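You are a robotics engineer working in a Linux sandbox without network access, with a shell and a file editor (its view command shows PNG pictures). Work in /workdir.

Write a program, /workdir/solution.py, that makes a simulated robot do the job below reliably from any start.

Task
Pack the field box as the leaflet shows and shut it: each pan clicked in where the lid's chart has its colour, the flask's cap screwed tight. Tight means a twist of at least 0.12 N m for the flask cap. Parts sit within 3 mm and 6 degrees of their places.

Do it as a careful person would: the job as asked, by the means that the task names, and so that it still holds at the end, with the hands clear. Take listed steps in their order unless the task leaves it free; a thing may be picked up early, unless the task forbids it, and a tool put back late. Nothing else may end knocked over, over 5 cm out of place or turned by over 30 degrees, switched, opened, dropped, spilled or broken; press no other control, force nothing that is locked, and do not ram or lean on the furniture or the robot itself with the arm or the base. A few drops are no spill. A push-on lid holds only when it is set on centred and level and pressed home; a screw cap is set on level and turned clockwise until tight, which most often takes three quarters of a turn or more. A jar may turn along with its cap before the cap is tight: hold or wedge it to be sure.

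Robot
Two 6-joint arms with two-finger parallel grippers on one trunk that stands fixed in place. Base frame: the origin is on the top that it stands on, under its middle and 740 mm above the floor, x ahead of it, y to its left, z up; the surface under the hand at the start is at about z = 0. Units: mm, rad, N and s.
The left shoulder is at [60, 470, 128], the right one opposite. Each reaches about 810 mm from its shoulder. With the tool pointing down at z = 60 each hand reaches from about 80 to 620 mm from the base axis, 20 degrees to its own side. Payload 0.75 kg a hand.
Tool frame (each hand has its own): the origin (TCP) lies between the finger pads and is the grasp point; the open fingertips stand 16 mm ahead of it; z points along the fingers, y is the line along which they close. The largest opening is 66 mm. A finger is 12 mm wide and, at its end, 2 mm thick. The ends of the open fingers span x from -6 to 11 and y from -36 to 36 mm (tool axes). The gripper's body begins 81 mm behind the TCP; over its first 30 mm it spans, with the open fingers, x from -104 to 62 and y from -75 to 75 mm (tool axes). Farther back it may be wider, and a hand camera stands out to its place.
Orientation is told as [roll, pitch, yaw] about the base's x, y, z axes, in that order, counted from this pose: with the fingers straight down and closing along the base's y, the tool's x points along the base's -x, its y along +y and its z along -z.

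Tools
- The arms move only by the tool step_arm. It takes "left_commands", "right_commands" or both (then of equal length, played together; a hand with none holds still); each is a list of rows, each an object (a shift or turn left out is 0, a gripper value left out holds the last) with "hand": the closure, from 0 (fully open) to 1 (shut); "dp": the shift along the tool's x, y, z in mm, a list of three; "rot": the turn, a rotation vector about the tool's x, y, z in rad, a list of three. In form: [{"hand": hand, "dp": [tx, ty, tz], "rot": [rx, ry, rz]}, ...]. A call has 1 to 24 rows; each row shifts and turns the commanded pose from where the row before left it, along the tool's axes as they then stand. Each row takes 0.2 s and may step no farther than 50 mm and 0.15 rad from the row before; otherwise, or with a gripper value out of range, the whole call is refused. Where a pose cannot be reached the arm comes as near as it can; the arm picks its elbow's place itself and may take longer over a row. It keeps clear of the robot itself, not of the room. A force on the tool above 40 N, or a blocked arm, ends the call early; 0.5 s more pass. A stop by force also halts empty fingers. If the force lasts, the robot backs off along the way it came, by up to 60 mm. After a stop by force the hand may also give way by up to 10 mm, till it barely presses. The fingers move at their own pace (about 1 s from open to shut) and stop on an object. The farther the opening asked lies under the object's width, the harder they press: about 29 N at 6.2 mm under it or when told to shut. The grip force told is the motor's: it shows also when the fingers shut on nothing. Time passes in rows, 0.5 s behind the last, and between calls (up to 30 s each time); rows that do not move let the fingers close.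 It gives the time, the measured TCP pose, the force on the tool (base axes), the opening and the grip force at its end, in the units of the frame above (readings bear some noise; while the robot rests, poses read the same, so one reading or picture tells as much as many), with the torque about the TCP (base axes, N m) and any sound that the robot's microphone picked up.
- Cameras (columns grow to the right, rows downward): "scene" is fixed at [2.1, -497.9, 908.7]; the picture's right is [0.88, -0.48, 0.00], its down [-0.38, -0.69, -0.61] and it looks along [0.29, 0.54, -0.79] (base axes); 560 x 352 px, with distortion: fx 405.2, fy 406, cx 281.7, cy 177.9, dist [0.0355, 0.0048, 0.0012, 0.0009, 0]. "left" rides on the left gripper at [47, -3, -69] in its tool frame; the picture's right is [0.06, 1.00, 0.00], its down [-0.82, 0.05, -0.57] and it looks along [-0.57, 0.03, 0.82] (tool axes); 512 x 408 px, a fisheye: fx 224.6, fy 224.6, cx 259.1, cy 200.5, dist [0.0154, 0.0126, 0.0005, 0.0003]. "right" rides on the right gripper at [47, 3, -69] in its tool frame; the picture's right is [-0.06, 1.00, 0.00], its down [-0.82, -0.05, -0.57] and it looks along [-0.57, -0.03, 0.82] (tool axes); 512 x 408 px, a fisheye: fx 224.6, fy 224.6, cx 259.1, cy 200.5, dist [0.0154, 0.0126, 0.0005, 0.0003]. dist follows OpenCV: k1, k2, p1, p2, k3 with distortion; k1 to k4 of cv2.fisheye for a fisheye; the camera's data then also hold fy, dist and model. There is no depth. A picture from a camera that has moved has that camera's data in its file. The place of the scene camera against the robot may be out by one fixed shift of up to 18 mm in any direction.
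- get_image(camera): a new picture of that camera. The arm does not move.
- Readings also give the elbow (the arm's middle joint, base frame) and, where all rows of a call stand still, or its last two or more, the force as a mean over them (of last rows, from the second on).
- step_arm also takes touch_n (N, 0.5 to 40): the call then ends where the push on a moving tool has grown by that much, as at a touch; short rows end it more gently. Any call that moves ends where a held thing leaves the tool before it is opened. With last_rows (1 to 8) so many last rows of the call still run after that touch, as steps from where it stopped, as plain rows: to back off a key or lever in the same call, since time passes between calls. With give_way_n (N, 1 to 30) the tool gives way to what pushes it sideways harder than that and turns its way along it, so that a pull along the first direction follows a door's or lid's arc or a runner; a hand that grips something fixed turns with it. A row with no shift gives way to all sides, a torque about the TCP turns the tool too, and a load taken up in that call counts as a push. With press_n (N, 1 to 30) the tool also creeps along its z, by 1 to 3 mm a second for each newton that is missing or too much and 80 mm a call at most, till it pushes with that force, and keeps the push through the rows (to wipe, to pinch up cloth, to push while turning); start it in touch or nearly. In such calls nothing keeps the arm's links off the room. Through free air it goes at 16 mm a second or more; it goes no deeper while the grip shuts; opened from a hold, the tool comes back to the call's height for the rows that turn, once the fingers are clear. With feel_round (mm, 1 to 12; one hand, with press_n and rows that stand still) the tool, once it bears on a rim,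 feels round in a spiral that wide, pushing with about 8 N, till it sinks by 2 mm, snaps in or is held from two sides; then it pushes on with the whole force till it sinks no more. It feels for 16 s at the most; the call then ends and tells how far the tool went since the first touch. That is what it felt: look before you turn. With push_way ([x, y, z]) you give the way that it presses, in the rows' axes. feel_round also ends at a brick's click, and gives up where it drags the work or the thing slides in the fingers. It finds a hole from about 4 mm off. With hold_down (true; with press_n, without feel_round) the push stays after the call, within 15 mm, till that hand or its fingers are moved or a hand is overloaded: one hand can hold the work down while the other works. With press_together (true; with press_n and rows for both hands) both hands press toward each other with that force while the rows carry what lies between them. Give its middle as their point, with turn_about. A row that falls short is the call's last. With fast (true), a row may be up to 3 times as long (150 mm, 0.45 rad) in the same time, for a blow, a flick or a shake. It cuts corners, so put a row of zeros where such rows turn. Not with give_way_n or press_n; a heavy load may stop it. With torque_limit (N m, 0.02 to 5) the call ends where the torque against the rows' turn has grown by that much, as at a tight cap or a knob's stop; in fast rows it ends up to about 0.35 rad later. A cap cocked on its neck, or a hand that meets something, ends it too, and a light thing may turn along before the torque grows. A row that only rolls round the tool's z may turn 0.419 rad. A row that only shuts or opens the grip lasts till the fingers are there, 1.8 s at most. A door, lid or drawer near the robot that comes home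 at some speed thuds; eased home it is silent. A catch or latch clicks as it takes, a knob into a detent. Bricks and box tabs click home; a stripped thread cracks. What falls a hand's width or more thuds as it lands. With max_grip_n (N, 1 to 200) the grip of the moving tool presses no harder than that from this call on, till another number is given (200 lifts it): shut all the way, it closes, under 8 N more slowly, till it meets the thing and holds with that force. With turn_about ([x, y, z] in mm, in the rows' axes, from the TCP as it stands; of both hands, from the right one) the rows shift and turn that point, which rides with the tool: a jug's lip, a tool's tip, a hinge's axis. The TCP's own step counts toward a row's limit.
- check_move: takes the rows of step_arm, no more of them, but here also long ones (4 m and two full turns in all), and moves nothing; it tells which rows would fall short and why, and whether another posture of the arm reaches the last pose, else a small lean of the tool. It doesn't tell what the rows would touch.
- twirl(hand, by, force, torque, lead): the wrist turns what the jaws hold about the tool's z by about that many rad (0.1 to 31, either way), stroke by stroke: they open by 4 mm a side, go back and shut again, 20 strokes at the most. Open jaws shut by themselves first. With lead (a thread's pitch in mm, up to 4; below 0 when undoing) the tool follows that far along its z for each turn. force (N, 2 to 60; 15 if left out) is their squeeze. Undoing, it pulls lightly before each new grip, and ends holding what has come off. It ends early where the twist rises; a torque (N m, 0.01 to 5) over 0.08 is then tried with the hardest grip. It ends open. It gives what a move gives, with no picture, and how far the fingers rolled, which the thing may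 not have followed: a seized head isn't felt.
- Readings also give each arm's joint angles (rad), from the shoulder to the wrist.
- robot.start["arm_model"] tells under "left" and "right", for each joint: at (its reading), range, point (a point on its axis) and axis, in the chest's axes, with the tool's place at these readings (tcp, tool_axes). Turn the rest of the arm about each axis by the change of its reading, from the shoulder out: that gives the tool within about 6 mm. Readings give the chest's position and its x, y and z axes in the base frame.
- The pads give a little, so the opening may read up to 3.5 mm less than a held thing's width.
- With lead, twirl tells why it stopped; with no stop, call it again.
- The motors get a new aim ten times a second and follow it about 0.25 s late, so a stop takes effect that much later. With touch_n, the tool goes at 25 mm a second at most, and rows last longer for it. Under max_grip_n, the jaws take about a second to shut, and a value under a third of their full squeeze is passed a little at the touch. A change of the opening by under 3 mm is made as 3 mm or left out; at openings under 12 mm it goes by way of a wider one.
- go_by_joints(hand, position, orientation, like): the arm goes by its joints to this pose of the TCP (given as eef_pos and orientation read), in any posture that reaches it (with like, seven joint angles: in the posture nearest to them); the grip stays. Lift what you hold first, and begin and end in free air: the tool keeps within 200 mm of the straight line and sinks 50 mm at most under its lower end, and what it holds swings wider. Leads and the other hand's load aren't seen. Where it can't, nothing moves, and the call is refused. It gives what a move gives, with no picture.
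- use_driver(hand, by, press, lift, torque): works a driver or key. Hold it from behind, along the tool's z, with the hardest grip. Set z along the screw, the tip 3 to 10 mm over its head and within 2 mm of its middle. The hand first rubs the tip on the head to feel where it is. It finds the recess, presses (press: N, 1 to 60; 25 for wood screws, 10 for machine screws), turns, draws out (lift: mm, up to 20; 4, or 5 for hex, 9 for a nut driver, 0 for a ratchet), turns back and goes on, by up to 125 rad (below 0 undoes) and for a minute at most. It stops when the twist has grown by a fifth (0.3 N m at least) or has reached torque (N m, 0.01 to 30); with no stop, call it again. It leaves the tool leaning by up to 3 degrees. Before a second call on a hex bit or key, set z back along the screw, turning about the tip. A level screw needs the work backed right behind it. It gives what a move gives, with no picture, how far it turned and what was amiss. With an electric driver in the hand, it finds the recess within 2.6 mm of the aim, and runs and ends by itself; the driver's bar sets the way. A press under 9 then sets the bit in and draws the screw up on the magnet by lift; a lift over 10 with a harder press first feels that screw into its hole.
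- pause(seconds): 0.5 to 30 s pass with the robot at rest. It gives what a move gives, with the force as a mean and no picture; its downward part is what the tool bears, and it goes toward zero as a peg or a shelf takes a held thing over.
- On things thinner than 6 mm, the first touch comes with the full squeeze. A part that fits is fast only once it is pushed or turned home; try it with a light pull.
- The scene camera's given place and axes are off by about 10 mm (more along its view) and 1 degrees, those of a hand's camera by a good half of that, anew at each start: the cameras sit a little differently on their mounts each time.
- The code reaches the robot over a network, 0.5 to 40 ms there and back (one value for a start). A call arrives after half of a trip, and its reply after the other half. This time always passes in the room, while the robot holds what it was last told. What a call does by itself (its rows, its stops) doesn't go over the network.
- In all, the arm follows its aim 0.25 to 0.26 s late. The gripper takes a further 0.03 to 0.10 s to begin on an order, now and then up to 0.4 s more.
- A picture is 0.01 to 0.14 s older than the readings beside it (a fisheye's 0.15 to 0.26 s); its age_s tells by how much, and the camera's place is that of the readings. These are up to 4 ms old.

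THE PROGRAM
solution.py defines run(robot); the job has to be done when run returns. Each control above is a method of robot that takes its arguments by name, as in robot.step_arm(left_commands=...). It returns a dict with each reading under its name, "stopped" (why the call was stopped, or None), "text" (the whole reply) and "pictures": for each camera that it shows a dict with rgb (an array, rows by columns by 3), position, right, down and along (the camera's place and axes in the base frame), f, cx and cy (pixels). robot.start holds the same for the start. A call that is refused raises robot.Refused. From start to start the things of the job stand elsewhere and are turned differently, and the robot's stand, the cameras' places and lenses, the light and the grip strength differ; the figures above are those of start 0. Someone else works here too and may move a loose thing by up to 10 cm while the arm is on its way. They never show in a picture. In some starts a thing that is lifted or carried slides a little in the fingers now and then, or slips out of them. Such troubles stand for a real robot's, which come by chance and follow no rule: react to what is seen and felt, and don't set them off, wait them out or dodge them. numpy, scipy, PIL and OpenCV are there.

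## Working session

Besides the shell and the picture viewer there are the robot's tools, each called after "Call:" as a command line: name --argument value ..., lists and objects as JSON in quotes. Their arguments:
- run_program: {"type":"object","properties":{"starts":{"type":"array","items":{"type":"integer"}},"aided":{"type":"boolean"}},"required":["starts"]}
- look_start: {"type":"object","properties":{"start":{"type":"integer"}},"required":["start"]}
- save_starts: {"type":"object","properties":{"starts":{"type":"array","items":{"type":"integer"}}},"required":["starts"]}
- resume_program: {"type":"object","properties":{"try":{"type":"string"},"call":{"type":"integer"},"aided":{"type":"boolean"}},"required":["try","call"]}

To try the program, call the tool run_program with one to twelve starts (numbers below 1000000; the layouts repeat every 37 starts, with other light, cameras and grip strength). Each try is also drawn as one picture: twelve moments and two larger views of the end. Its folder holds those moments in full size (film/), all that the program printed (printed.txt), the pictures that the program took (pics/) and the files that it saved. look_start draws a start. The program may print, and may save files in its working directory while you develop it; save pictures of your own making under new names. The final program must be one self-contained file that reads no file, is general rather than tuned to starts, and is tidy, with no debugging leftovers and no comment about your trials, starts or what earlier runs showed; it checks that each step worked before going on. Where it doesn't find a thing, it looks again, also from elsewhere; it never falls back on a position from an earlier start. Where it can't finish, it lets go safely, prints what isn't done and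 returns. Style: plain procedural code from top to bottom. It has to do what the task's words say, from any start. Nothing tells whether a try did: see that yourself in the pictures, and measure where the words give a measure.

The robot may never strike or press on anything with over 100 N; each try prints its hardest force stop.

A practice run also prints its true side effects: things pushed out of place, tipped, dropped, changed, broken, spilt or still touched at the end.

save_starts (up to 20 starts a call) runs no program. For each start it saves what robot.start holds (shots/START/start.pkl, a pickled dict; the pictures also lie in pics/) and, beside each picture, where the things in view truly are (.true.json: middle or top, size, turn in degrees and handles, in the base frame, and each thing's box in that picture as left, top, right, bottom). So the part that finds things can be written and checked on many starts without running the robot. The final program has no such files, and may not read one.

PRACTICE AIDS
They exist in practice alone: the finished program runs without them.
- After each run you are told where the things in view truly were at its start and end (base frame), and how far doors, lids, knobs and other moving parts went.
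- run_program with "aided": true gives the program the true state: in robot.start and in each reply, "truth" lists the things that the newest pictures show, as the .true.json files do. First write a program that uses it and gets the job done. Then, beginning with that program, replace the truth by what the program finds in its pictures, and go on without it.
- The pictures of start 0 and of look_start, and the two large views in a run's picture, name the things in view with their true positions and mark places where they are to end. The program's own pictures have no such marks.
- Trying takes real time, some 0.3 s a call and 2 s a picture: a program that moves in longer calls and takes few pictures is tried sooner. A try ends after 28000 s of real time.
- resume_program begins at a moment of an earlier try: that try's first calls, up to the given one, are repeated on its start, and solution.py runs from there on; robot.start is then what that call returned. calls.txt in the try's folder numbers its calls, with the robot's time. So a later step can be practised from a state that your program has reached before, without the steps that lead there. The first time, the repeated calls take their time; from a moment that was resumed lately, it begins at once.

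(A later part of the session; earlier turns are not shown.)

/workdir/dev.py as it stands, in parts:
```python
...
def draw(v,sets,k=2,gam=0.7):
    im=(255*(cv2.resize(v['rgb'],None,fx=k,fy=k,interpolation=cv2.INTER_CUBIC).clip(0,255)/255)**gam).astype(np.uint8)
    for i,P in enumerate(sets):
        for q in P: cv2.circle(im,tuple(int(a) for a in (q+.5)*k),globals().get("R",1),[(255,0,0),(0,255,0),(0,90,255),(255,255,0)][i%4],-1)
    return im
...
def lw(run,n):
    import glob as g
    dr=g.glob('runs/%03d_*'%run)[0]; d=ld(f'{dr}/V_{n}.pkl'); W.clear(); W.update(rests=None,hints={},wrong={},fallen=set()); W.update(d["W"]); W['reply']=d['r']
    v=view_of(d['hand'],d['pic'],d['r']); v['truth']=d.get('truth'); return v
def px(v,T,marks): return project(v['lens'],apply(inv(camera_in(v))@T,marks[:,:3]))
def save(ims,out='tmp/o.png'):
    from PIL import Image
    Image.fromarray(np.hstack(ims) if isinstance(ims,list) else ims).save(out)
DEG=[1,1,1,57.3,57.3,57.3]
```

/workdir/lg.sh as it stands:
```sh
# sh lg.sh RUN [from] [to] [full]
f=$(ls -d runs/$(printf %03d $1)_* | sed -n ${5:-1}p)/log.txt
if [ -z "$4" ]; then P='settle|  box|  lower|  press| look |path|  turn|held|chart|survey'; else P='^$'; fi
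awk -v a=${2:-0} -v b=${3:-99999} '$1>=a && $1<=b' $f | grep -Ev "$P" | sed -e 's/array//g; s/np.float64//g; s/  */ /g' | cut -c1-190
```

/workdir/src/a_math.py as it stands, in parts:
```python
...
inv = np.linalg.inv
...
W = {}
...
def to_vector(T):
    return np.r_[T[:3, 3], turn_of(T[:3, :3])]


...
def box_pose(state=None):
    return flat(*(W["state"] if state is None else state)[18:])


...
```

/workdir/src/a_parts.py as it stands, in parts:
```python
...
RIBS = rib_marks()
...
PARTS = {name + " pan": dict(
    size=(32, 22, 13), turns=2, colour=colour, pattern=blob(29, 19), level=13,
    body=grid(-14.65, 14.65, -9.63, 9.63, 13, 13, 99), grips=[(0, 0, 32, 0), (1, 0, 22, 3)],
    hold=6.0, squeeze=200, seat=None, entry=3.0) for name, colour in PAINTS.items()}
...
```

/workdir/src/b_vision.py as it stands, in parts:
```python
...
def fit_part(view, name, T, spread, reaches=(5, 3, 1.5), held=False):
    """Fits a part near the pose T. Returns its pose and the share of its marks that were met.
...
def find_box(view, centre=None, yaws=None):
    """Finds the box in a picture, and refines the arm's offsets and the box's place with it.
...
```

View /workdir/runs/034_start9/film.png

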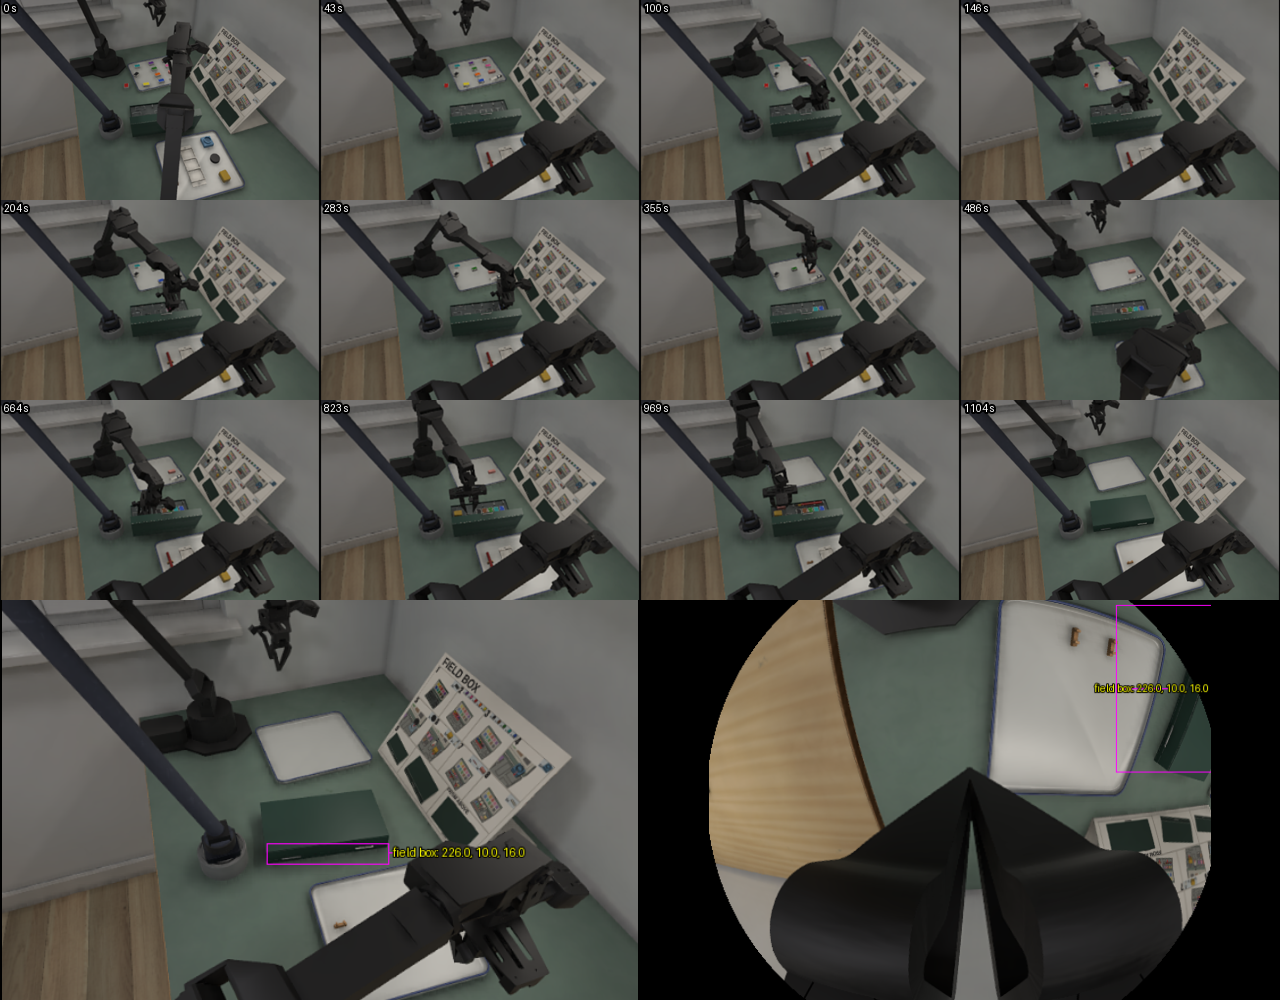

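```bash
cd /workdir && sh lg.sh 34 | cut -c1-170
```

```text
 51.1 ===== lemon pan
 51.1 plan lemon pan 0.87 0.87 ('left', 2) [ 0. 3.45 6.09 2.13 -2.13 0.19] None
 81.9 seen lemon pan 1.00 (([2.74, 3.1 , 1.05]), (0.0)) ([223.0, 227.0, 11.0], -97.0, 0, [4.0, 17.0], ([ 35.54, -213.07, 11. ]))
 87.0 closed 30.70 33.20
 95.7 hover [-1.95 -0.41 8.48 0.08 0.19 -0.02] [-0.01 3.25 5.79] ([312.0, -48.0, 18.0], 170.0, 1, [11.0, 25.0], ([-99.86, 42.3 , 18. ]))
 103.2 step ['heard: snap'] None
 107.9 after lemon pan 1.00 [ 0.08 0.01 0.25 0.29 -0. -0.14] ([312.0, -45.0, 12.0], 170.0, 0, [5.0, 18.0], ([-100.33, 39.17, 12. ]))
 107.9 ===== tangerine pan
 107.9 plan tangerine pan 0.40 0.40 ('left', 1) [-0. -3.5 6. 2.22 2.22 0. ] None
 115.6 seen tangerine pan 0.98 (([2.19, 2.09, 1.44]), (0.0)) ([306.0, 284.0, 11.0], -85.0, 0, [4.0, 17.0], ([ -37.29, -283.79, 11. ]))
 120.7 closed 30.70 32.90
 133.8 hover [-1.6 -1.71 5.4 -0.78 1.06 0. ] [-0.04 -2.37 5.39] ([285.0, -39.0, 16.0], 170.0, 1, [10.0, 23.0], ([-70.73, 38.3 , 16. ]))
 145.7 step ['heard: snap'] None
 150.4 after tangerine pan 1.00 [-0.19 0.07 0.29 -0.48 0.1 0.35] ([287.0, -42.0, 12.0], 170.0, 0, [5.0, 18.0], ([-73.04, 39.92, 12. ]))
 150.4 ===== vermilion pan
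 150.4 plan vermilion pan 0.15 0.15 ('left', 1) [-0. -3.5 6. 2.22 2.22 0. ] None
 158.6 seen vermilion pan 0.99 (([1.7 , 1.84, 1.3 ]), (0.0)) ([123.0, 254.0, 7.0], 165.0, 0, [0.0, 13.0], ([ 139.87, -223.1 , 7. ]))
 163.8 closed 30.70 33.10
 171.9 hover [-0.9 -0.02 7.93 0.18 0.24 0.58] [-0.04 -2.57 7.55] ([261.0, -38.0, 20.0], 170.0, 0, [13.0, 26.0], ([-46.74, 40.5 , 20. ]))
 181.1 step ['heard: snap'] None
 186.3 after vermilion pan 1.00 [ 0.06 0.07 0.1 -0.04 0.24 -0.2 ] ([261.0, -37.0, 12.0], 170.0, 0, [5.0, 18.0], ([-46.57, 39.51, 12. ]))
 186.3 ===== opera pan
 186.3 plan opera pan 0.27 0.27 ('left', 0) [ 0. 3.5 6. 2.22 -2.22 -0. ] None
 192.8 seen opera pan 1.00 (([3.76, 0.11, 1.35]), (0.0)) ([390.0, 341.0, 11.0], -95.0, 0, [4.0, 17.0], ([-107.97, -355.14, 11. ]))
 196.9 closed 30.70 32.90
 206.8 hover [1.31 0.79 6.41 0.66 0.09 0.32] [0.16 2.78 5.5 ] ([235.0, -34.0, 18.0], 170.0, 0, [11.0, 24.0], ([-20.44, 41.07, 18. ]))
 218.1 step ['heard: snap'] None
 222.6 after opera pan 1.00 [-0.19 0.01 0.4 0.27 0.1 -0.14] ([234.0, -32.0, 12.0], 170.0, 0, [5.0, 18.0], ([-18.3 , 40.44, 12. ]))
 222.6 ===== mauve pan
 222.6 plan mauve pan 0.32 0.32 ('left', 1) [-0. -3.5 6. 2.22 2.22 0. ] None
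 228.4 seen mauve pan 0.99 (([4.06, 1.4 , 0.84]), (0.0)) ([305.0, 396.0, 11.0], -83.0, 0, [4.0, 17.0], ([ -13.9 , -393.39, 11. ]))
 232.7 closed 30.70 33.40
 244.9 hover [-0.11 -0.64 6.79 -0.51 0.5 0.23] [-0.02 -3.35 3.72] ([207.0, -28.0, 19.0], 170.0, 0, [12.0, 25.0], ([ 8.98, 41.19, 19. ]))
 252.4 step ['heard: snap'] None
 257.2 after mauve pan 1.00 [-0.09 -0.05 -0.06 0.13 0.1 -0.51] ([208.0, -26.0, 12.0], 169.0, 0, [5.0, 18.0], ([ 8.17, 40.03, 12. ]))
 257.2 ===== azure pan
 257.2 plan azure pan 0.24 0.24 ('left', 0) [ 0. 3.5 6. 2.22 -2.22 -0. ] None
 267.4 seen azure pan 1.00 (([2.65, 0.65, 0.74]), (0.0)) ([307.0, 228.0, 11.0], -88.0, 0, [4.0, 17.0], ([ -45.22, -227.3 , 11. ]))
 272.7 closed 30.70 33.30
 284.7 hover [-0.13 -0.64 6.7 -0.66 0. 0.07] [-0.01 3.65 4.82] ([322.0, 4.0, 19.0], 170.0, 2, [12.0, 26.0], ([-98.89, -9.31, 19. ]))
 290.3 step ['heard: snap'] None
 295.4 after azure pan 1.00 [ 0.23 -0.12 0.47 0.39 -0.1 0.17] ([323.0, 3.0, 12.0], 170.0, 0, [5.0, 18.0], ([-100.04, -8.5 , 12. ]))
 295.4 ===== lagoon pan
 295.4 plan lagoon pan 0.16 0.16 ('left', 0) [ 0. 3.5 6. 2.22 -2.22 -0. ] None
 301.1 seen lagoon pan 0.99 (([3.05, 1.17, 1. ]), (0.0)) ([221.0, 395.0, 11.0], -93.0, 0, [4.0, 17.0], ([ 68.48, -376.83, 11. ]))
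 305.4 closed 30.70 32.60
 317.1 hover [ 0.28 -1.22 5.76 0.48 0.11 0.04] [-0. 4.02 6.25] ([298.0, 8.0, 18.0], 170.0, 0, [11.0, 25.0], ([-74.56, -9.08, 18. ]))
 333.1 hover [ 0.72 0.52 -2.83 -4.65 0.07 0.05] [-0.39 1.82 8.96] ([298.0, 8.0, 13.0], 170.0, 9, [5.0, 21.0], ([-74.56, -9.08, 13. ]))
 344.0 step ['heard: snap'] None
 347.8 after lagoon pan 1.00 [ 0. 0.12 -0.59 -0.35 -0.15 -0.22] ([297.0, 9.0, 12.0], 169.0, 0, [5.0, 18.0], ([-72.42, -10. , 12. ]))
 347.8 ===== leaf green pan
 347.8 plan leaf green pan 0.19 0.19 ('left', 0) [ 0. 3.5 6. 2.22 -2.22 -0. ] None
 358.2 seen leaf green pan 0.99 (([ 2.89, 0.65, -0.13]), (0.0)) ([306.0, 340.0, 11.0], -81.0, 0, [4.0, 17.0], ([ -18.1 , -336.64, 11. ]))
 363.8 closed 30.70 33.10
 375.3 hover [-0.23 -1.11 5.74 -0.94 0.11 0.17] [0.09 2.19 5.12] ([270.0, 14.0, 18.0], 169.0, 2, [11.0, 25.0], ([-44.96, -9.76, 18. ]))
 387.4 step ['heard: snap'] None
 392.2 after leaf green pan 1.00 [ 0.1 0.06 -0.43 -0.06 -0.13 0.37] ([270.0, 14.0, 12.0], 169.0, 0, [5.0, 18.0], ([-45.95, -9.95, 12. ]))
 392.2 ===== earth brown pan
 392.2 plan earth brown pan 0.13 0.13 ('left', 1) [-0. -3.5 6. 2.22 2.22 0. ] None
 398.1 seen earth brown pan 0.97 (([4.02, 2.1 , 1.12]), (0.0)) ([389.0, 397.0, 11.0], -86.0, 0, [4.0, 17.0], ([ -89.68, -408.62, 11. ]))
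 401.3 closed 30.70 33.00
 412.6 hover [ 0.35 0.53 6.05 -0.5 -0.33 0.08] [ 0.01 -4.35 5.48] ([244.0, 19.0, 17.0], 169.0, 1, [11.0, 24.0], ([-19.47, -9.9 , 17. ]))
 424.9 step ['heard: snap'] None
 430.0 after earth brown pan 1.00 [ 0.05 0.01 -0.23 0.58 -0.02 0.55] ([245.0, 19.0, 12.0], 169.0, 0, [5.0, 18.0], ([-18.49, -9.71, 12. ]))
 430.0 ===== black pan
 430.0 plan black pan 5.66 5.66 ('left', 15) [-0. -3.45 9.09 -2.13 -2.13 -0.19] None
 440.7 seen black pan 0.92 (([1.6 , 1.86, 0.23]), (0.0)) ([197.0, 325.0, 11.0], -48.0, 0, [4.0, 17.0], ([ 87.02, -300.93, 11. ]))
 444.9 closed 30.70 32.70
 452.8 hover [-0.22 -0.66 7.96 0.37 0.46 0.39] [-0.07 -4.32 8.65] ([219.0, 24.0, 18.0], -11.0, 1, [11.0, 25.0], ([ 7.99, -9.65, 18. ]))
 460.1 step ['heard: snap'] None
 464.8 after black pan 1.00 [-0.03 0.01 -1.4 0.75 -0.07 -0.3 ] ([219.0, 24.0, 12.0], -11.0, 0, [5.0, 18.0], ([ 7.99, -9.65, 12. ]))
 464.8 ===== flask
 464.8 plan flask 7.69 7.69 ('right', 33) [-0. -3.03 7.75 -1.93 -1.93 -0.52] None
 477.9 seen flask 0.97 (([2.43, 0.02, 2.23]), (0.0)) ([350.0, -195.0, 18.0], -95.0, 0, [4.0, 31.0], ([-162.39, 180.33, 18. ]))
 483.7 closed 40.60 32.50
 500.1 hover [-0.38 0.05 11.09 0.02 1.39 -0.04] [ 0.13 -0.66 8.61] ([114.0, -9.0, 30.0], -11.0, 1, [16.0, 44.0], ([104.76, 42.78, 30. ]))
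 508.4 hover [ 0.18 -0.1 3.02 -0.52 0.39 0.3 ] [ 0.1 -0.61 8.59] ([115.0, -8.0, 22.0], -11.0, 1, [8.0, 36.0], ([103.97, 41.6 , 22. ]))
 512.5 after flask 1.00 [ 0.1 -0.33 0.42 0.33 0.1 -0.2 ] ([115.0, -8.0, 19.0], -11.0, 0, [5.0, 32.0], ([103.97, 41.6 , 19. ]))
 512.5 ===== cap
 512.5 plan cap 0.67 0.67 ('right', 20) [ 2.99 -1.72 3.59 -0.77 -2.87 -0.07] None
 536.1 seen cap 1.00 (([0.47, 0.09, 1.52]), (0.0)) ([343.0, -270.0, 10.0], 85.0, 0, [4.0, 16.0], ([-169.83, 255.29, 10. ]))
 542.2 closed 35.50 33.20
 553.7 hover [ 0.87 0.68 8.6 -0.22 -0.61 0.27] [ 3.67 -2.03 6.35] None
 558.2 hover [3.61 1.06 8.23 1.56 1.88 0.08] [ 3.81 -2.13 6.7 ] None
 559.5 hover [ 5.99 2.96 12.83 2.45 2.24 0.05] [ 3.72 -2.06 6.81] None
 566.3 hover [ 0.06 0.36 2.2 -0.72 0.1 -0.19] [ 3.87 -2.19 6.45] None
 570.4 after cap 0.92 [ 0.37 -0.01 1.28 -0.39 -0.39 -2.5 ] None
 570.4 strokes ((10.595980058063505), 'left', (0.3490658503988659)) [360. 350. 340. 330. 320. 310. 300.]
 582.7 cap 0.84 [-0.01 -0.15 1.27 0.08 0.16 -0. ] [226.44 14.64 2.95] ([115.0, -8.0, 19.0], -11.0, 0, [5.0, 32.0], ([103.97, 41.6 , 19. ]))
 585.0 cap 1.00 [-0.08 0.03 0.46 -0.04 -0.09 0. ] [226.63 14.68 2.95] ([115.0, -8.0, 19.0], -11.0, 0, [5.0, 32.0], ([103.97, 41.6 , 19. ]))
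 589.6 closed 35.80
 602.7 cap 1.00 [-0.1 0.01 0.33 -0.02 -0.04 0. ] [226.81 14.64 2.95] ([115.0, -9.0, 19.0], -11.0, 0, [5.0, 32.0], ([103.78, 42.58, 19. ]))
 606.3 closed 35.20
 619.5 cap 1.00 [-0.08 -0.01 0.39 -0.03 -0.07 -0. ] [226.9 14.33 2.95] ([115.0, -10.0, 19.0], -11.0, 0, [5.0, 32.0], ([103.78, 42.58, 19. ]))
 623.5 closed 35.50
 636.7 cap 1.00 [-0.04 0. 0.38 -0.12 -0.15 0. ] [227.01 14.02 2.95] ([115.0, -11.0, 19.0], -11.0, 0, [5.0, 32.0], ([103.59, 43.57, 19. ]))
 639.4 closed 35.80
 652.5 cap 1.00 [-0.05 -0.01 0.33 -0.11 -0.1 0. ] [227.1 13.83 2.95] ([115.0, -11.0, 19.0], -11.0, 0, [5.0, 32.0], ([103.59, 43.57, 19. ]))
 654.6 closed 35.20
 667.7 cap 1.00 [-0.05 0.03 0.22 -0.05 -0.04 0. ] [227.05 13.52 2.95] ([115.0, -11.0, 19.0], -10.0, 0, [5.0, 32.0], ([104.33, 41.75, 19. ]))
 670.4 closed 35.50
 683.5 cap 1.00 [-0.02 0. 0.28 -0.16 -0.19 -0. ] [227.06 13.34 2.96] ([115.0, -12.0, 19.0], -10.0, 0, [5.0, 32.0], ([104.33, 41.75, 19. ]))
 686.1 closed 35.80
 699.2 cap 1.00 [-0. -0.01 0.25 -0.13 -0.13 -0. ] [227.1 13.34 2.96] ([115.0, -12.0, 19.0], -11.0, 0, [5.0, 32.0], ([104.33, 41.75, 19. ]))
 701.8 closed 35.20
 714.9 cap 1.00 [-0.01 -0. 0.31 -0.12 -0.08 -0. ] [227.13 13.16 2.96] ([115.0, -12.0, 19.0], -10.0, 0, [5.0, 32.0], ([104.33, 41.75, 19. ]))
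 717.5 closed 35.50
 730.6 cap 0.54 [0.59 0.27 0.6 0.03 0.06 0. ] [226.86 11.72 2.97] ([116.0, -17.0, 19.0], -10.0, 0, [5.0, 32.0], ([103.75, 41.74, 19. ]))
 730.6 ===== sponge
 730.6 plan sponge 0.76 0.76 ('right', 9) [-3.45 0. 9.09 3.13 -0. 0.27] None
 741.0 seen sponge 0.85 (([ 0.67, -0.06, -1.2 ]), (0.0)) ([337.0, -344.0, 15.0], -90.0, 0, [4.0, 26.0], ([-165.69, 330.15, 15. ]))
 746.1 closed 23.00 5.50
 757.9 hover [-0.06 -0.32 7.54 0.51 0.65 0.04] [-3.79 0.01 4.42] ([125.0, 36.0, 24.0], -9.0, 2, [12.0, 35.0], ([103.15, -12.01, 24. ]))
 768.2 hover [-0.46 -1.93 1.12 -0.19 0.41 0.07] [-3.66 -0.03 4.43] ([126.0, 38.0, 17.0], -9.0, 1, [6.0, 29.0], ([102.47, -14.14, 17. ]))
 774.8 after sponge 0.92 [-1.25 -0.19 -0.66 0.05 1.95 0.25] ([125.0, 37.0, 16.0], -9.0, 0, [5.0, 27.0], ([103.31, -13. , 16. ]))
 774.8 ===== tube
 774.8 plan tube 1.82 1.82 ('left', 3) [-6.45 0. 4.59 3.13 -0. 0.27] None
 790.7 seen tube 0.86 (([ 1.59, 2.44, -0.17]), (0.0)) ([391.0, 230.0, 12.0], -86.0, 5, [3.0, 21.0], ([-129.23, -245.23, 12. ]))
 796.6 closed 18.20 9.50
 814.1 hover [ 0.74 0.26 10.8 -0.6 0.18 0.33] [-7.67 0.17 3.54] ([166.0, -10.0, 24.0], 171.0, 6, [15.0, 34.0], ([55.46, 27.01, 24. ]))
 819.8 hover [ 0.07 0.35 -0.82 -0.82 0.21 0.08] [-7.6 0.29 3.53] ([166.0, -9.0, 13.0], 171.0, 5, [4.0, 22.0], ([55.61, 26.02, 13. ]))
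 823.7 after tube 0.79 [-0.75 1.29 0.55 0.46 0.13 0.52] ([169.0, -6.0, 13.0], 175.0, 5, [4.0, 22.0], ([53.36, 25.65, 13. ]))
 823.7 ===== brush
 823.7 plan brush 0.89 0.89 ('right', 1) [-3.5 0. 1.5 3.14 -0. 0. ] None
 836.9 seen brush 0.93 (([ -0.89, -32.66, -3.91]), (0.0)) ([173.0, -256.0, 18.0], -95.0, 5, [12.0, 23.0], ([ 6. , 271.16, 18. ]))
 836.9 plan brush 0.99 0.99 ('right', 7) [-3.45 0. 2.8 -3.13 0. 0.27] None
 846.8 seen brush 0.94 (([ 3.61, 34.13, 0.07]), (0.0)) ([173.0, -256.0, 18.0], -95.0, 5, [12.0, 23.0], ([ 6. , 271.16, 18. ]))
 856.6 closed 17.60 33.50
 857.8 TROUBLE brush the fingers did not close on the brush as they should
 869.0 search brush 0.97 [ 176.24 -252.28 4.1 -0. -0. -95.27] ([173.0, -255.0, 18.0], -95.0, 5, [12.0, 23.0], ([ 6.18, 270.18, 18. ]))
 869.0 plan brush 1.23 1.23 ('right', 3) [ 8.5 0. 1.5 3.14 -0. 0. ] None
 874.8 seen brush 0.82 (([ 4.72, 34.55, 4.02]), (0.0)) ([173.0, -255.0, 18.0], -95.0, 5, [12.0, 23.0], ([ 6.18, 270.18, 18. ]))
 874.8 plan brush 0.89 0.89 ('right', 1) [-3.5 0. 1.5 3.14 -0. 0. ] None
 884.6 seen brush 0.91 (([ -5.34, -35.9 , -4.38]), (0.0)) ([173.0, -255.0, 18.0], -95.0, 5, [12.0, 23.0], ([ 6.18, 270.18, 18. ]))
 884.6 plan brush 1.18 1.18 ('right', 3) [ 8.5 0. 1.5 3.14 -0. 0. ] None
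 894.4 seen brush 0.92 (([ 1.24, 3.26, -0.16]), (0.0)) ([173.0, -255.0, 18.0], -95.0, 5, [12.0, 23.0], ([ 6.18, 270.18, 18. ]))
 899.0 closed 7.70 33.10
 910.7 hover [ 0.54 0.6 9.29 -0.47 0.16 0.25] [ 6.32 -0.02 -6.33] ([277.0, 54.0, 27.0], 171.0, 9, [20.0, 33.0], ([-42.58, -52.19, 27. ]))
 921.2 hover [ 0.2 -0.7 1.65 -0.79 -0.27 -0.03] [ 6.38 -0.04 -6.4 ] ([278.0, 55.0, 19.0], 170.0, 9, [12.0, 26.0], ([-43.4 , -53.35, 19. ]))
 925.4 after brush 0.98 [ 0.23 -0.1 -2.87 -0.22 1.02 -0.08] ([278.0, 54.0, 15.0], 170.0, 13, [9.0, 22.0], ([-43.57, -52.36, 15. ]))
 925.4 ===== eraser
 925.4 plan eraser 0.10 0.10 ('left', 1) [-0. -3.5 7. 2.22 2.22 0. ] None
 935.6 seen eraser 0.94 (([ 3.64, 2.41, -0.18]), (0.0)) ([390.0, 285.0, 12.0], 1.0, 0, [4.0, 20.0], ([-113.76, -299.3 , 12. ]))
 940.4 closed 38.10 15.00
 948.8 hover [-0.14 -0.1 9.38 0.89 0.45 0.17] [ 0.21 -2.92 6.31] ([152.0, 78.0, 23.0], -9.0, 1, [15.0, 31.0], ([ 84.68, -54.12, 23. ]))
 960.7 hover [ 1.17 -0.37 -1.69 -1.27 -0.07 0.03] [ 0.16 -1.62 7.88] ([153.0, 78.0, 13.0], -10.0, 2, [5.0, 22.0], ([ 83.7 , -54.29, 13. ]))
 971.8 after eraser 0.98 [ 0.72 -0.07 -0.15 -0.14 -1.27 1.06] ([153.0, 78.0, 13.0], -10.0, 0, [5.0, 21.0], ([ 83.7 , -54.29, 13. ]))
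 971.8 ===== insert
 971.8 plan insert 0.62 0.62 ('right', 1) [-3.5 0. 3. 3.14 -0. 0. ] None
 986.0 seen insert 0.89 (([ 3.07, 13.39, 0.82]), (0.0)) ([248.0, -262.0, 10.0], -95.0, 0, [4.0, 15.0], ([-68.9 , 264.05, 10. ]))
 991.9 closed 50.90 33.20
1005.2 hover [ 0.06 -0.92 16.48 0.22 -0.44 0.16] [-3.56 -0.08 3.59] ([270.0, -11.0, 40.0], -9.0, 1, [33.0, 48.0], ([-46.98, 13.04, 40. ]))
1015.5 hover [-0.34 -0.35 1.71 0.07 -0.47 0.01] [-3.37 -0.09 3.7 ] ([270.0, -12.0, 25.0], -10.0, 1, [18.0, 33.0], ([-47.15, 14.03, 25. ]))
1019.3 after insert 0.89 [-0.01 -0.39 0.25 -0.57 0.1 -0.01] ([270.0, -12.0, 24.0], -10.0, 0, [18.0, 29.0], ([-47.15, 14.03, 24. ]))
1019.3 ===== lid
1029.5 after flask 0.65 [-3.29 0.83 0.18 0.16 0.23 -1.29] ([116.0, -13.0, 19.0], -10.0, 0, [5.0, 32.0], ([104.33, 41.75, 19. ]))
1049.8 after flask 0.74 [ 0.33 -0.21 0.3 -0.04 -0.04 0.41] ([116.0, -13.0, 19.0], -10.0, 0, [5.0, 32.0], ([104.33, 41.75, 19. ]))
1049.8 after sponge 0.54 [ 0.32 0.61 -1.76 0.3 -1.88 0.26] ([127.0, 39.0, 16.0], -10.0, 0, [5.0, 27.0], ([102.53, -11.37, 16. ]))
1049.8 after tube 0.58 [-1.02 0.17 -0.04 -0.02 0.01 -2.68] ([169.0, -6.0, 13.0], 175.0, 5, [4.0, 22.0], ([53.36, 25.65, 13. ]))
1049.8 after brush 0.98 [ 1.26 0.01 -0.48 -0.12 -0.57 0.22] ([278.0, 54.0, 15.0], 170.0, 13, [9.0, 22.0], ([-43.57, -52.36, 15. ]))
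1049.8 after eraser 0.96 [ 0.9 0.54 0.65 2.31 -0.67 0.29] ([153.0, 78.0, 13.0], -10.0, 0, [5.0, 21.0], ([ 83.7 , -54.29, 13. ]))
1049.8 after insert 0.92 [-0.94 -0.04 -1.01 0.73 -0.31 -0.09] ([270.0, -12.0, 24.0], -10.0, 0, [18.0, 29.0], ([-47.15, 14.03, 24. ]))
1049.8 push ((1.6323264802092952), 'right', (0, (0.0), (0.0)))
1052.7 push ((1.6323264802093), 'right', (0, (0.0), (0.0)))
1079.6 step ['heard: click'] None
1094.4 lid 0.75 ['heard: click']
```

```bash
cd /workdir && sh lg.sh 34 810 900 full | grep -Ev "  box| box |path" | cut -c1-150; sh lg.sh 34 715 731 full | grep turn
```

```text
 811.1 settle [-0.6 0.24 6.43 0.02 0.12 0.22] [ 2.82 -17.43 7.38] [ 2.65 13.17 6.66]
 812.2 settle [ 0.05 1.2 -2. 0.65 -0.06 -0.19] [ 2.82 -18.53 6.55] [ 2.65 12.49 6.66]
 813.1 settle [ 0.49 0.09 -1.43 0.39 -0.14 0.11] [ 2.82 -19.9 6.55] [ 2.65 13.35 6.66]
 814.1 settle [ 0.79 -0.7 0.74 0.1 -0.16 0.12] [ 2.82 -19.61 6.55] [ 2.65 13.17 6.66]
 814.1 look 96 left [170.36 -0.33 19.27]
 814.1 held 1.00 [-0.05 -0.22 -0.14 -0.7 0.17 0.21]
 814.1 hover [ 0.74 0.26 10.8 -0.6 0.18 0.33] [-7.67 0.17 3.54] ([166.0, -10.0, 24.0], 171.0, 6, [15.0, 34.0], ([55.46, 27.01, 24. ]))
 814.1 settle [ 0.15 -0.79 2.3 0.27 0.56 0.33] [ 2.82 -19.61 6.55] [ 2.65 13.17 6.66]
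 815.4 settle [-0.1 -0.03 1.96 0.41 0.54 -0.07] [ 2.82 -17.71 6.55] [ 2.65 14.35 6.66]
 816.5 lower [ 0.03 1.89 5.07 0.2 0.09 -0.05] [ 0.68 -1.27 1.32]
 817.7 lower [ 0.28 -0.07 1.05 -0.21 0.05 -0.19] [-0.54 0.87 1.7 ]
 818.8 lower [ 0.19 0.01 -0.82 0.03 0.19 0.01] [-1.08 4.52 3.44]
 819.8 look 97 left [170.7 0.45 7.66]
 819.8 held 1.00 [-0.07 -0.14 -0.01 -0.83 0.13 0.2 ]
 819.8 hover [ 0.07 0.35 -0.82 -0.82 0.21 0.08] [-7.6 0.29 3.53] ([166.0, -9.0, 13.0], 171.0, 5, [4.0, 22.0], ([55.61, 26.02, 13. ]))
 823.7 look 98 left [171.5 -2.36 59.59]
 823.7 after tube 0.79 [-0.75 1.29 0.55 0.46 0.13 0.52] ([169.0, -6.0, 13.0], 175.0, 5, [4.0, 22.0], ([53.36, 25.65, 13. ]))
 823.7 ===== brush
 823.7 plan brush 0.89 0.89 ('right', 1) [-3.5 0. 1.5 3.14 -0. 0. ] None
 836.9 look 99 right [ 175.18 -224.18 60.46]
 836.9 seen brush 0.93 (([ -0.89, -32.66, -3.91]), (0.0)) ([173.0, -256.0, 18.0], -95.0, 5, [12.0, 23.0], ([ 6. , 271.16, 18. ]))
 836.9 plan brush 0.99 0.99 ('right', 7) [-3.45 0. 2.8 -3.13 0. 0.27] None
 846.8 look 100 right [ 177.56 -248.68 63.88]
 846.8 seen brush 0.94 (([ 3.61, 34.13, 0.07]), (0.0)) ([173.0, -256.0, 18.0], -95.0, 5, [12.0, 23.0], ([ 6. , 271.16, 18. ]))
 846.8 settle [ -1.57 -25.76 38.02 -0.36 -1.07 179.88] [ 0.1 13.4 -10.59] [ 2.1 10.87 8.93]
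 852.8 settle [ 1.75 3.79 -1.13 -0. -0.15 -0.38] [-0.1 7.87 -5.19] [2.22 7.42 5.56]
 853.7 settle [ 0.08 -0.79 -1.05 -0.04 -0.05 -0.12] [-0.1 7.59 -6.65] [2.22 7.59 4.8 ]
 853.7 settle [ 0.08 -0.79 13.45 -0.04 -0.05 -0.12] [-0.1 7.59 -6.65] [2.22 7.59 4.8 ]
 854.7 settle [ 0.4 -0.11 1.77 0.06 -0.07 0.06] [-0.1 9.6 -6.19] [2.22 8.85 5.09]
 855.6 settle [ 0.41 -0.11 1.47 0.06 -0.07 0.06] [-0.1 11.7 -6.19] [ 2.22 10.16 5.09]
 856.6 closed 17.60 33.50
 857.8 TROUBLE brush the fingers did not close on the brush as they should
 869.0 look 101 right [ 178.75 -221.06 207.84]
 869.0 search brush 0.97 [ 176.24 -252.28 4.1 -0. -0. -95.27] ([173.0, -255.0, 18.0], -95.0, 5, [12.0, 23.0], ([ 6.18, 270.18, 18. ]))
 869.0 plan brush 1.23 1.23 ('right', 3) [ 8.5 0. 1.5 3.14 -0. 0. ] None
 874.8 look 102 right [ 155.96 -278.55 49.91]
 874.8 seen brush 0.82 (([ 4.72, 34.55, 4.02]), (0.0)) ([173.0, -255.0, 18.0], -95.0, 5, [12.0, 23.0], ([ 6.18, 270.18, 18. ]))
 874.8 plan brush 0.89 0.89 ('right', 1) [-3.5 0. 1.5 3.14 -0. 0. ] None
 884.6 look 103 right [ 179.83 -223.09 59.24]
 884.6 seen brush 0.91 (([ -5.34, -35.9 , -4.38]), (0.0)) ([173.0, -255.0, 18.0], -95.0, 5, [12.0, 23.0], ([ 6.18, 270.18, 18. ]))
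 884.6 plan brush 1.18 1.18 ('right', 3) [ 8.5 0. 1.5 3.14 -0. 0. ] None
 894.4 look 104 right [ 176.73 -261.85 54.83]
 894.4 seen brush 0.92 (([ 1.24, 3.26, -0.16]), (0.0)) ([173.0, -255.0, 18.0], -95.0, 5, [12.0, 23.0], ([ 6.18, 270.18, 18. ]))
 894.4 settle [ 0.62 -3.02 35.25 0.44 -0.16 -0.39] [ 3.84 10.88 -10.54] [2.1 9.21 5.16]
 896.2 settle [ 0.32 -1.52 -0.69 -0.39 -0.02 0.01] [ 4.22 10.01 -10.86] [2.34 8.67 4.96]
 897.1 settle [-0.3 0.78 0.03 0.05 -0.16 0.11] [ 2.04 9.66 -10.86] [2.34 8.89 4.96]
 897.1 settle [-0.3 0.78 14.53 0.05 -0.16 0.11] [ 2.04 9.66 -10.86] [2.34 8.89 4.96]
 898.1 settle [-0.92 0.73 0.17 0.05 0.24 0.16] [ 1.59 9.27 -10.1 ] [2.62 8.64 5.44]
 899.0 closed 7.70 33.10
 718.9 turn 49 350.00 0.04 [-1.64 4.91 0.5 ] [-0.48 0.43 0.05 0.06 0.07 0.08]
 720.2 turn 50 340.00 0.05 [-1.7 6.04 1.15] [-0.62 0.14 -0.13 0.21 0.15 0.06]
 721.6 turn 51 330.00 0.09 [-1.7 7.28 0. ] [-0.55 -0.36 -0.15 0.11 0.14 0.39]
 722.9 turn 52 320.00 0.12 [-1.7 7.27 0.09] [-0.65 0.21 -0.2 0.48 0.2 0.23]
 724.2 turn 53 310.00 0.24 [-2.65 7.38 -0.32] [-0.74 0.1 -0.3 0.74 0.19 0.74]
 725.4 turn 54 305.00 0.25 [-2.77 7.94 -0.13] [-0.76 0.16 -0.12 0.72 0.34 0.98]
 726.6 turn 55 300.00 0.29 [-2.39 8.15 0.28] [-0.03 -0. -0.51 0.58 0.49 1.04]
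```

```bash
cd /workdir && cat > tmp/v.py <<'E'
exec(open('dev.py').read())
ims=[]
for n in (99,100,104,105):
    v=lw(34,n); ims.append(draw(v,[],k=1.5))
save(np.vstack([np.hstack(ims[:2]),np.hstack(ims[2:])]))
E
python3 tmp/v.py
```

```text
(no output)
```

View /workdir/tmp/o.png

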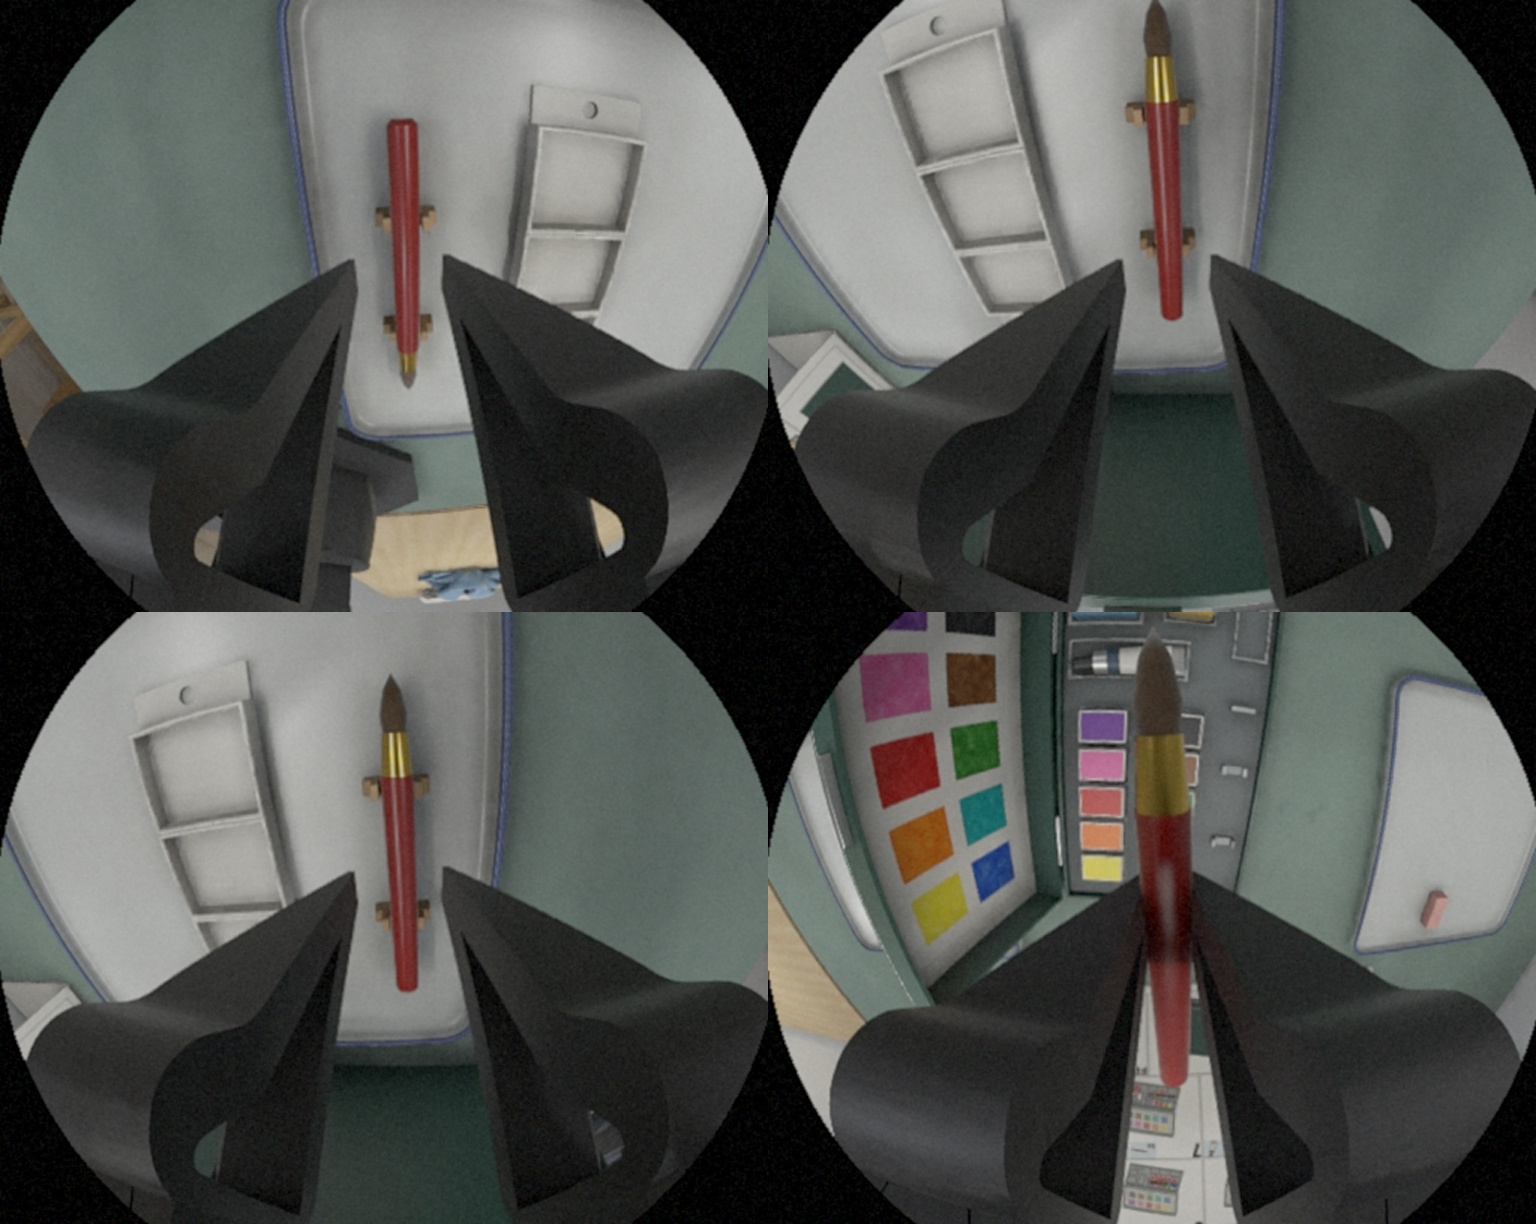

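```bash
cd /workdir && grep -E "^ *(9[0-9][0-9]|10[0-9][0-9])\.[0-9] look" runs/034_start9/log.txt | tail -12; cat > tmp/v.py <<'E'
exec(open('dev.py').read())
note=lambda *a:None
ims=[]
for n in (97,98,121,122):
    try: v=lw(34,n)
    except Exception as e: print(e); continue
    box=find_box(v)
    if box is None: box=box_pose()
    seat=W['seats']['tube']
    T,share=fit_part(v,'tube',box@seat,[2,2,1,0.02,0.02,0.1],(4,2,1))
    print(n,share,to_vector(inv(box@seat)@T)*DEG)
    c=px(v,box@seat,np.array([[0,0,8.]]))[0]
    R=1
    im=draw(v,[px(v,T,PARTS['tube']['edges']),px(v,box,RIBS)],k=4)
    x,y=(c*4).astype(int); x=np.clip(x,380,im.shape[1]-380); y=np.clip(y,300,im.shape[0]-300)
    ims.append(im[y-300:y+300,x-380:x+380])
while len(ims)<4: ims.append(ims[0]*0)
save(np.vstack([np.hstack(ims[:2]),np.hstack(ims[2:])]))
E
python3 tmp/v.py
```

```text
 948.8 look 113 left [154.56  78.42  19.83]
 960.7 look 114 left [155.88  78.31  10.51]
 971.8 look 115 left [156.36  78.8   60.55]
 986.0 look 116 right [ 247.47 -272.45   62.71]
 999.6 look 117 right [315.34 -50.78 206.1 ]
1002.0 look 118 right [275.88  -9.56  76.04]
1005.2 look 119 right [275.18  -9.02  38.85]
1015.5 look 120 right [275.56  -9.38  23.76]
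1019.3 look 121 right [276.72  -8.44  82.84]
1029.5 look 122 left [197.05  45.35 180.08]
1049.8 look 123 right [122.93  38.87 182.88]
1052.7 look 124 right [229.31  21.74 184.96]
97 1.0 [-0.06  0.36 -0.97 -0.78  0.67  0.12]
98 0.7906976744186046 [-0.75  1.29  0.55  0.46  0.13  0.52]
121 0 [ 0.  0.  0.  0. -0. -0.]
122 0.5813953488372093 [-0.99  0.17 -0.04 -0.02  0.01 -2.68]
```

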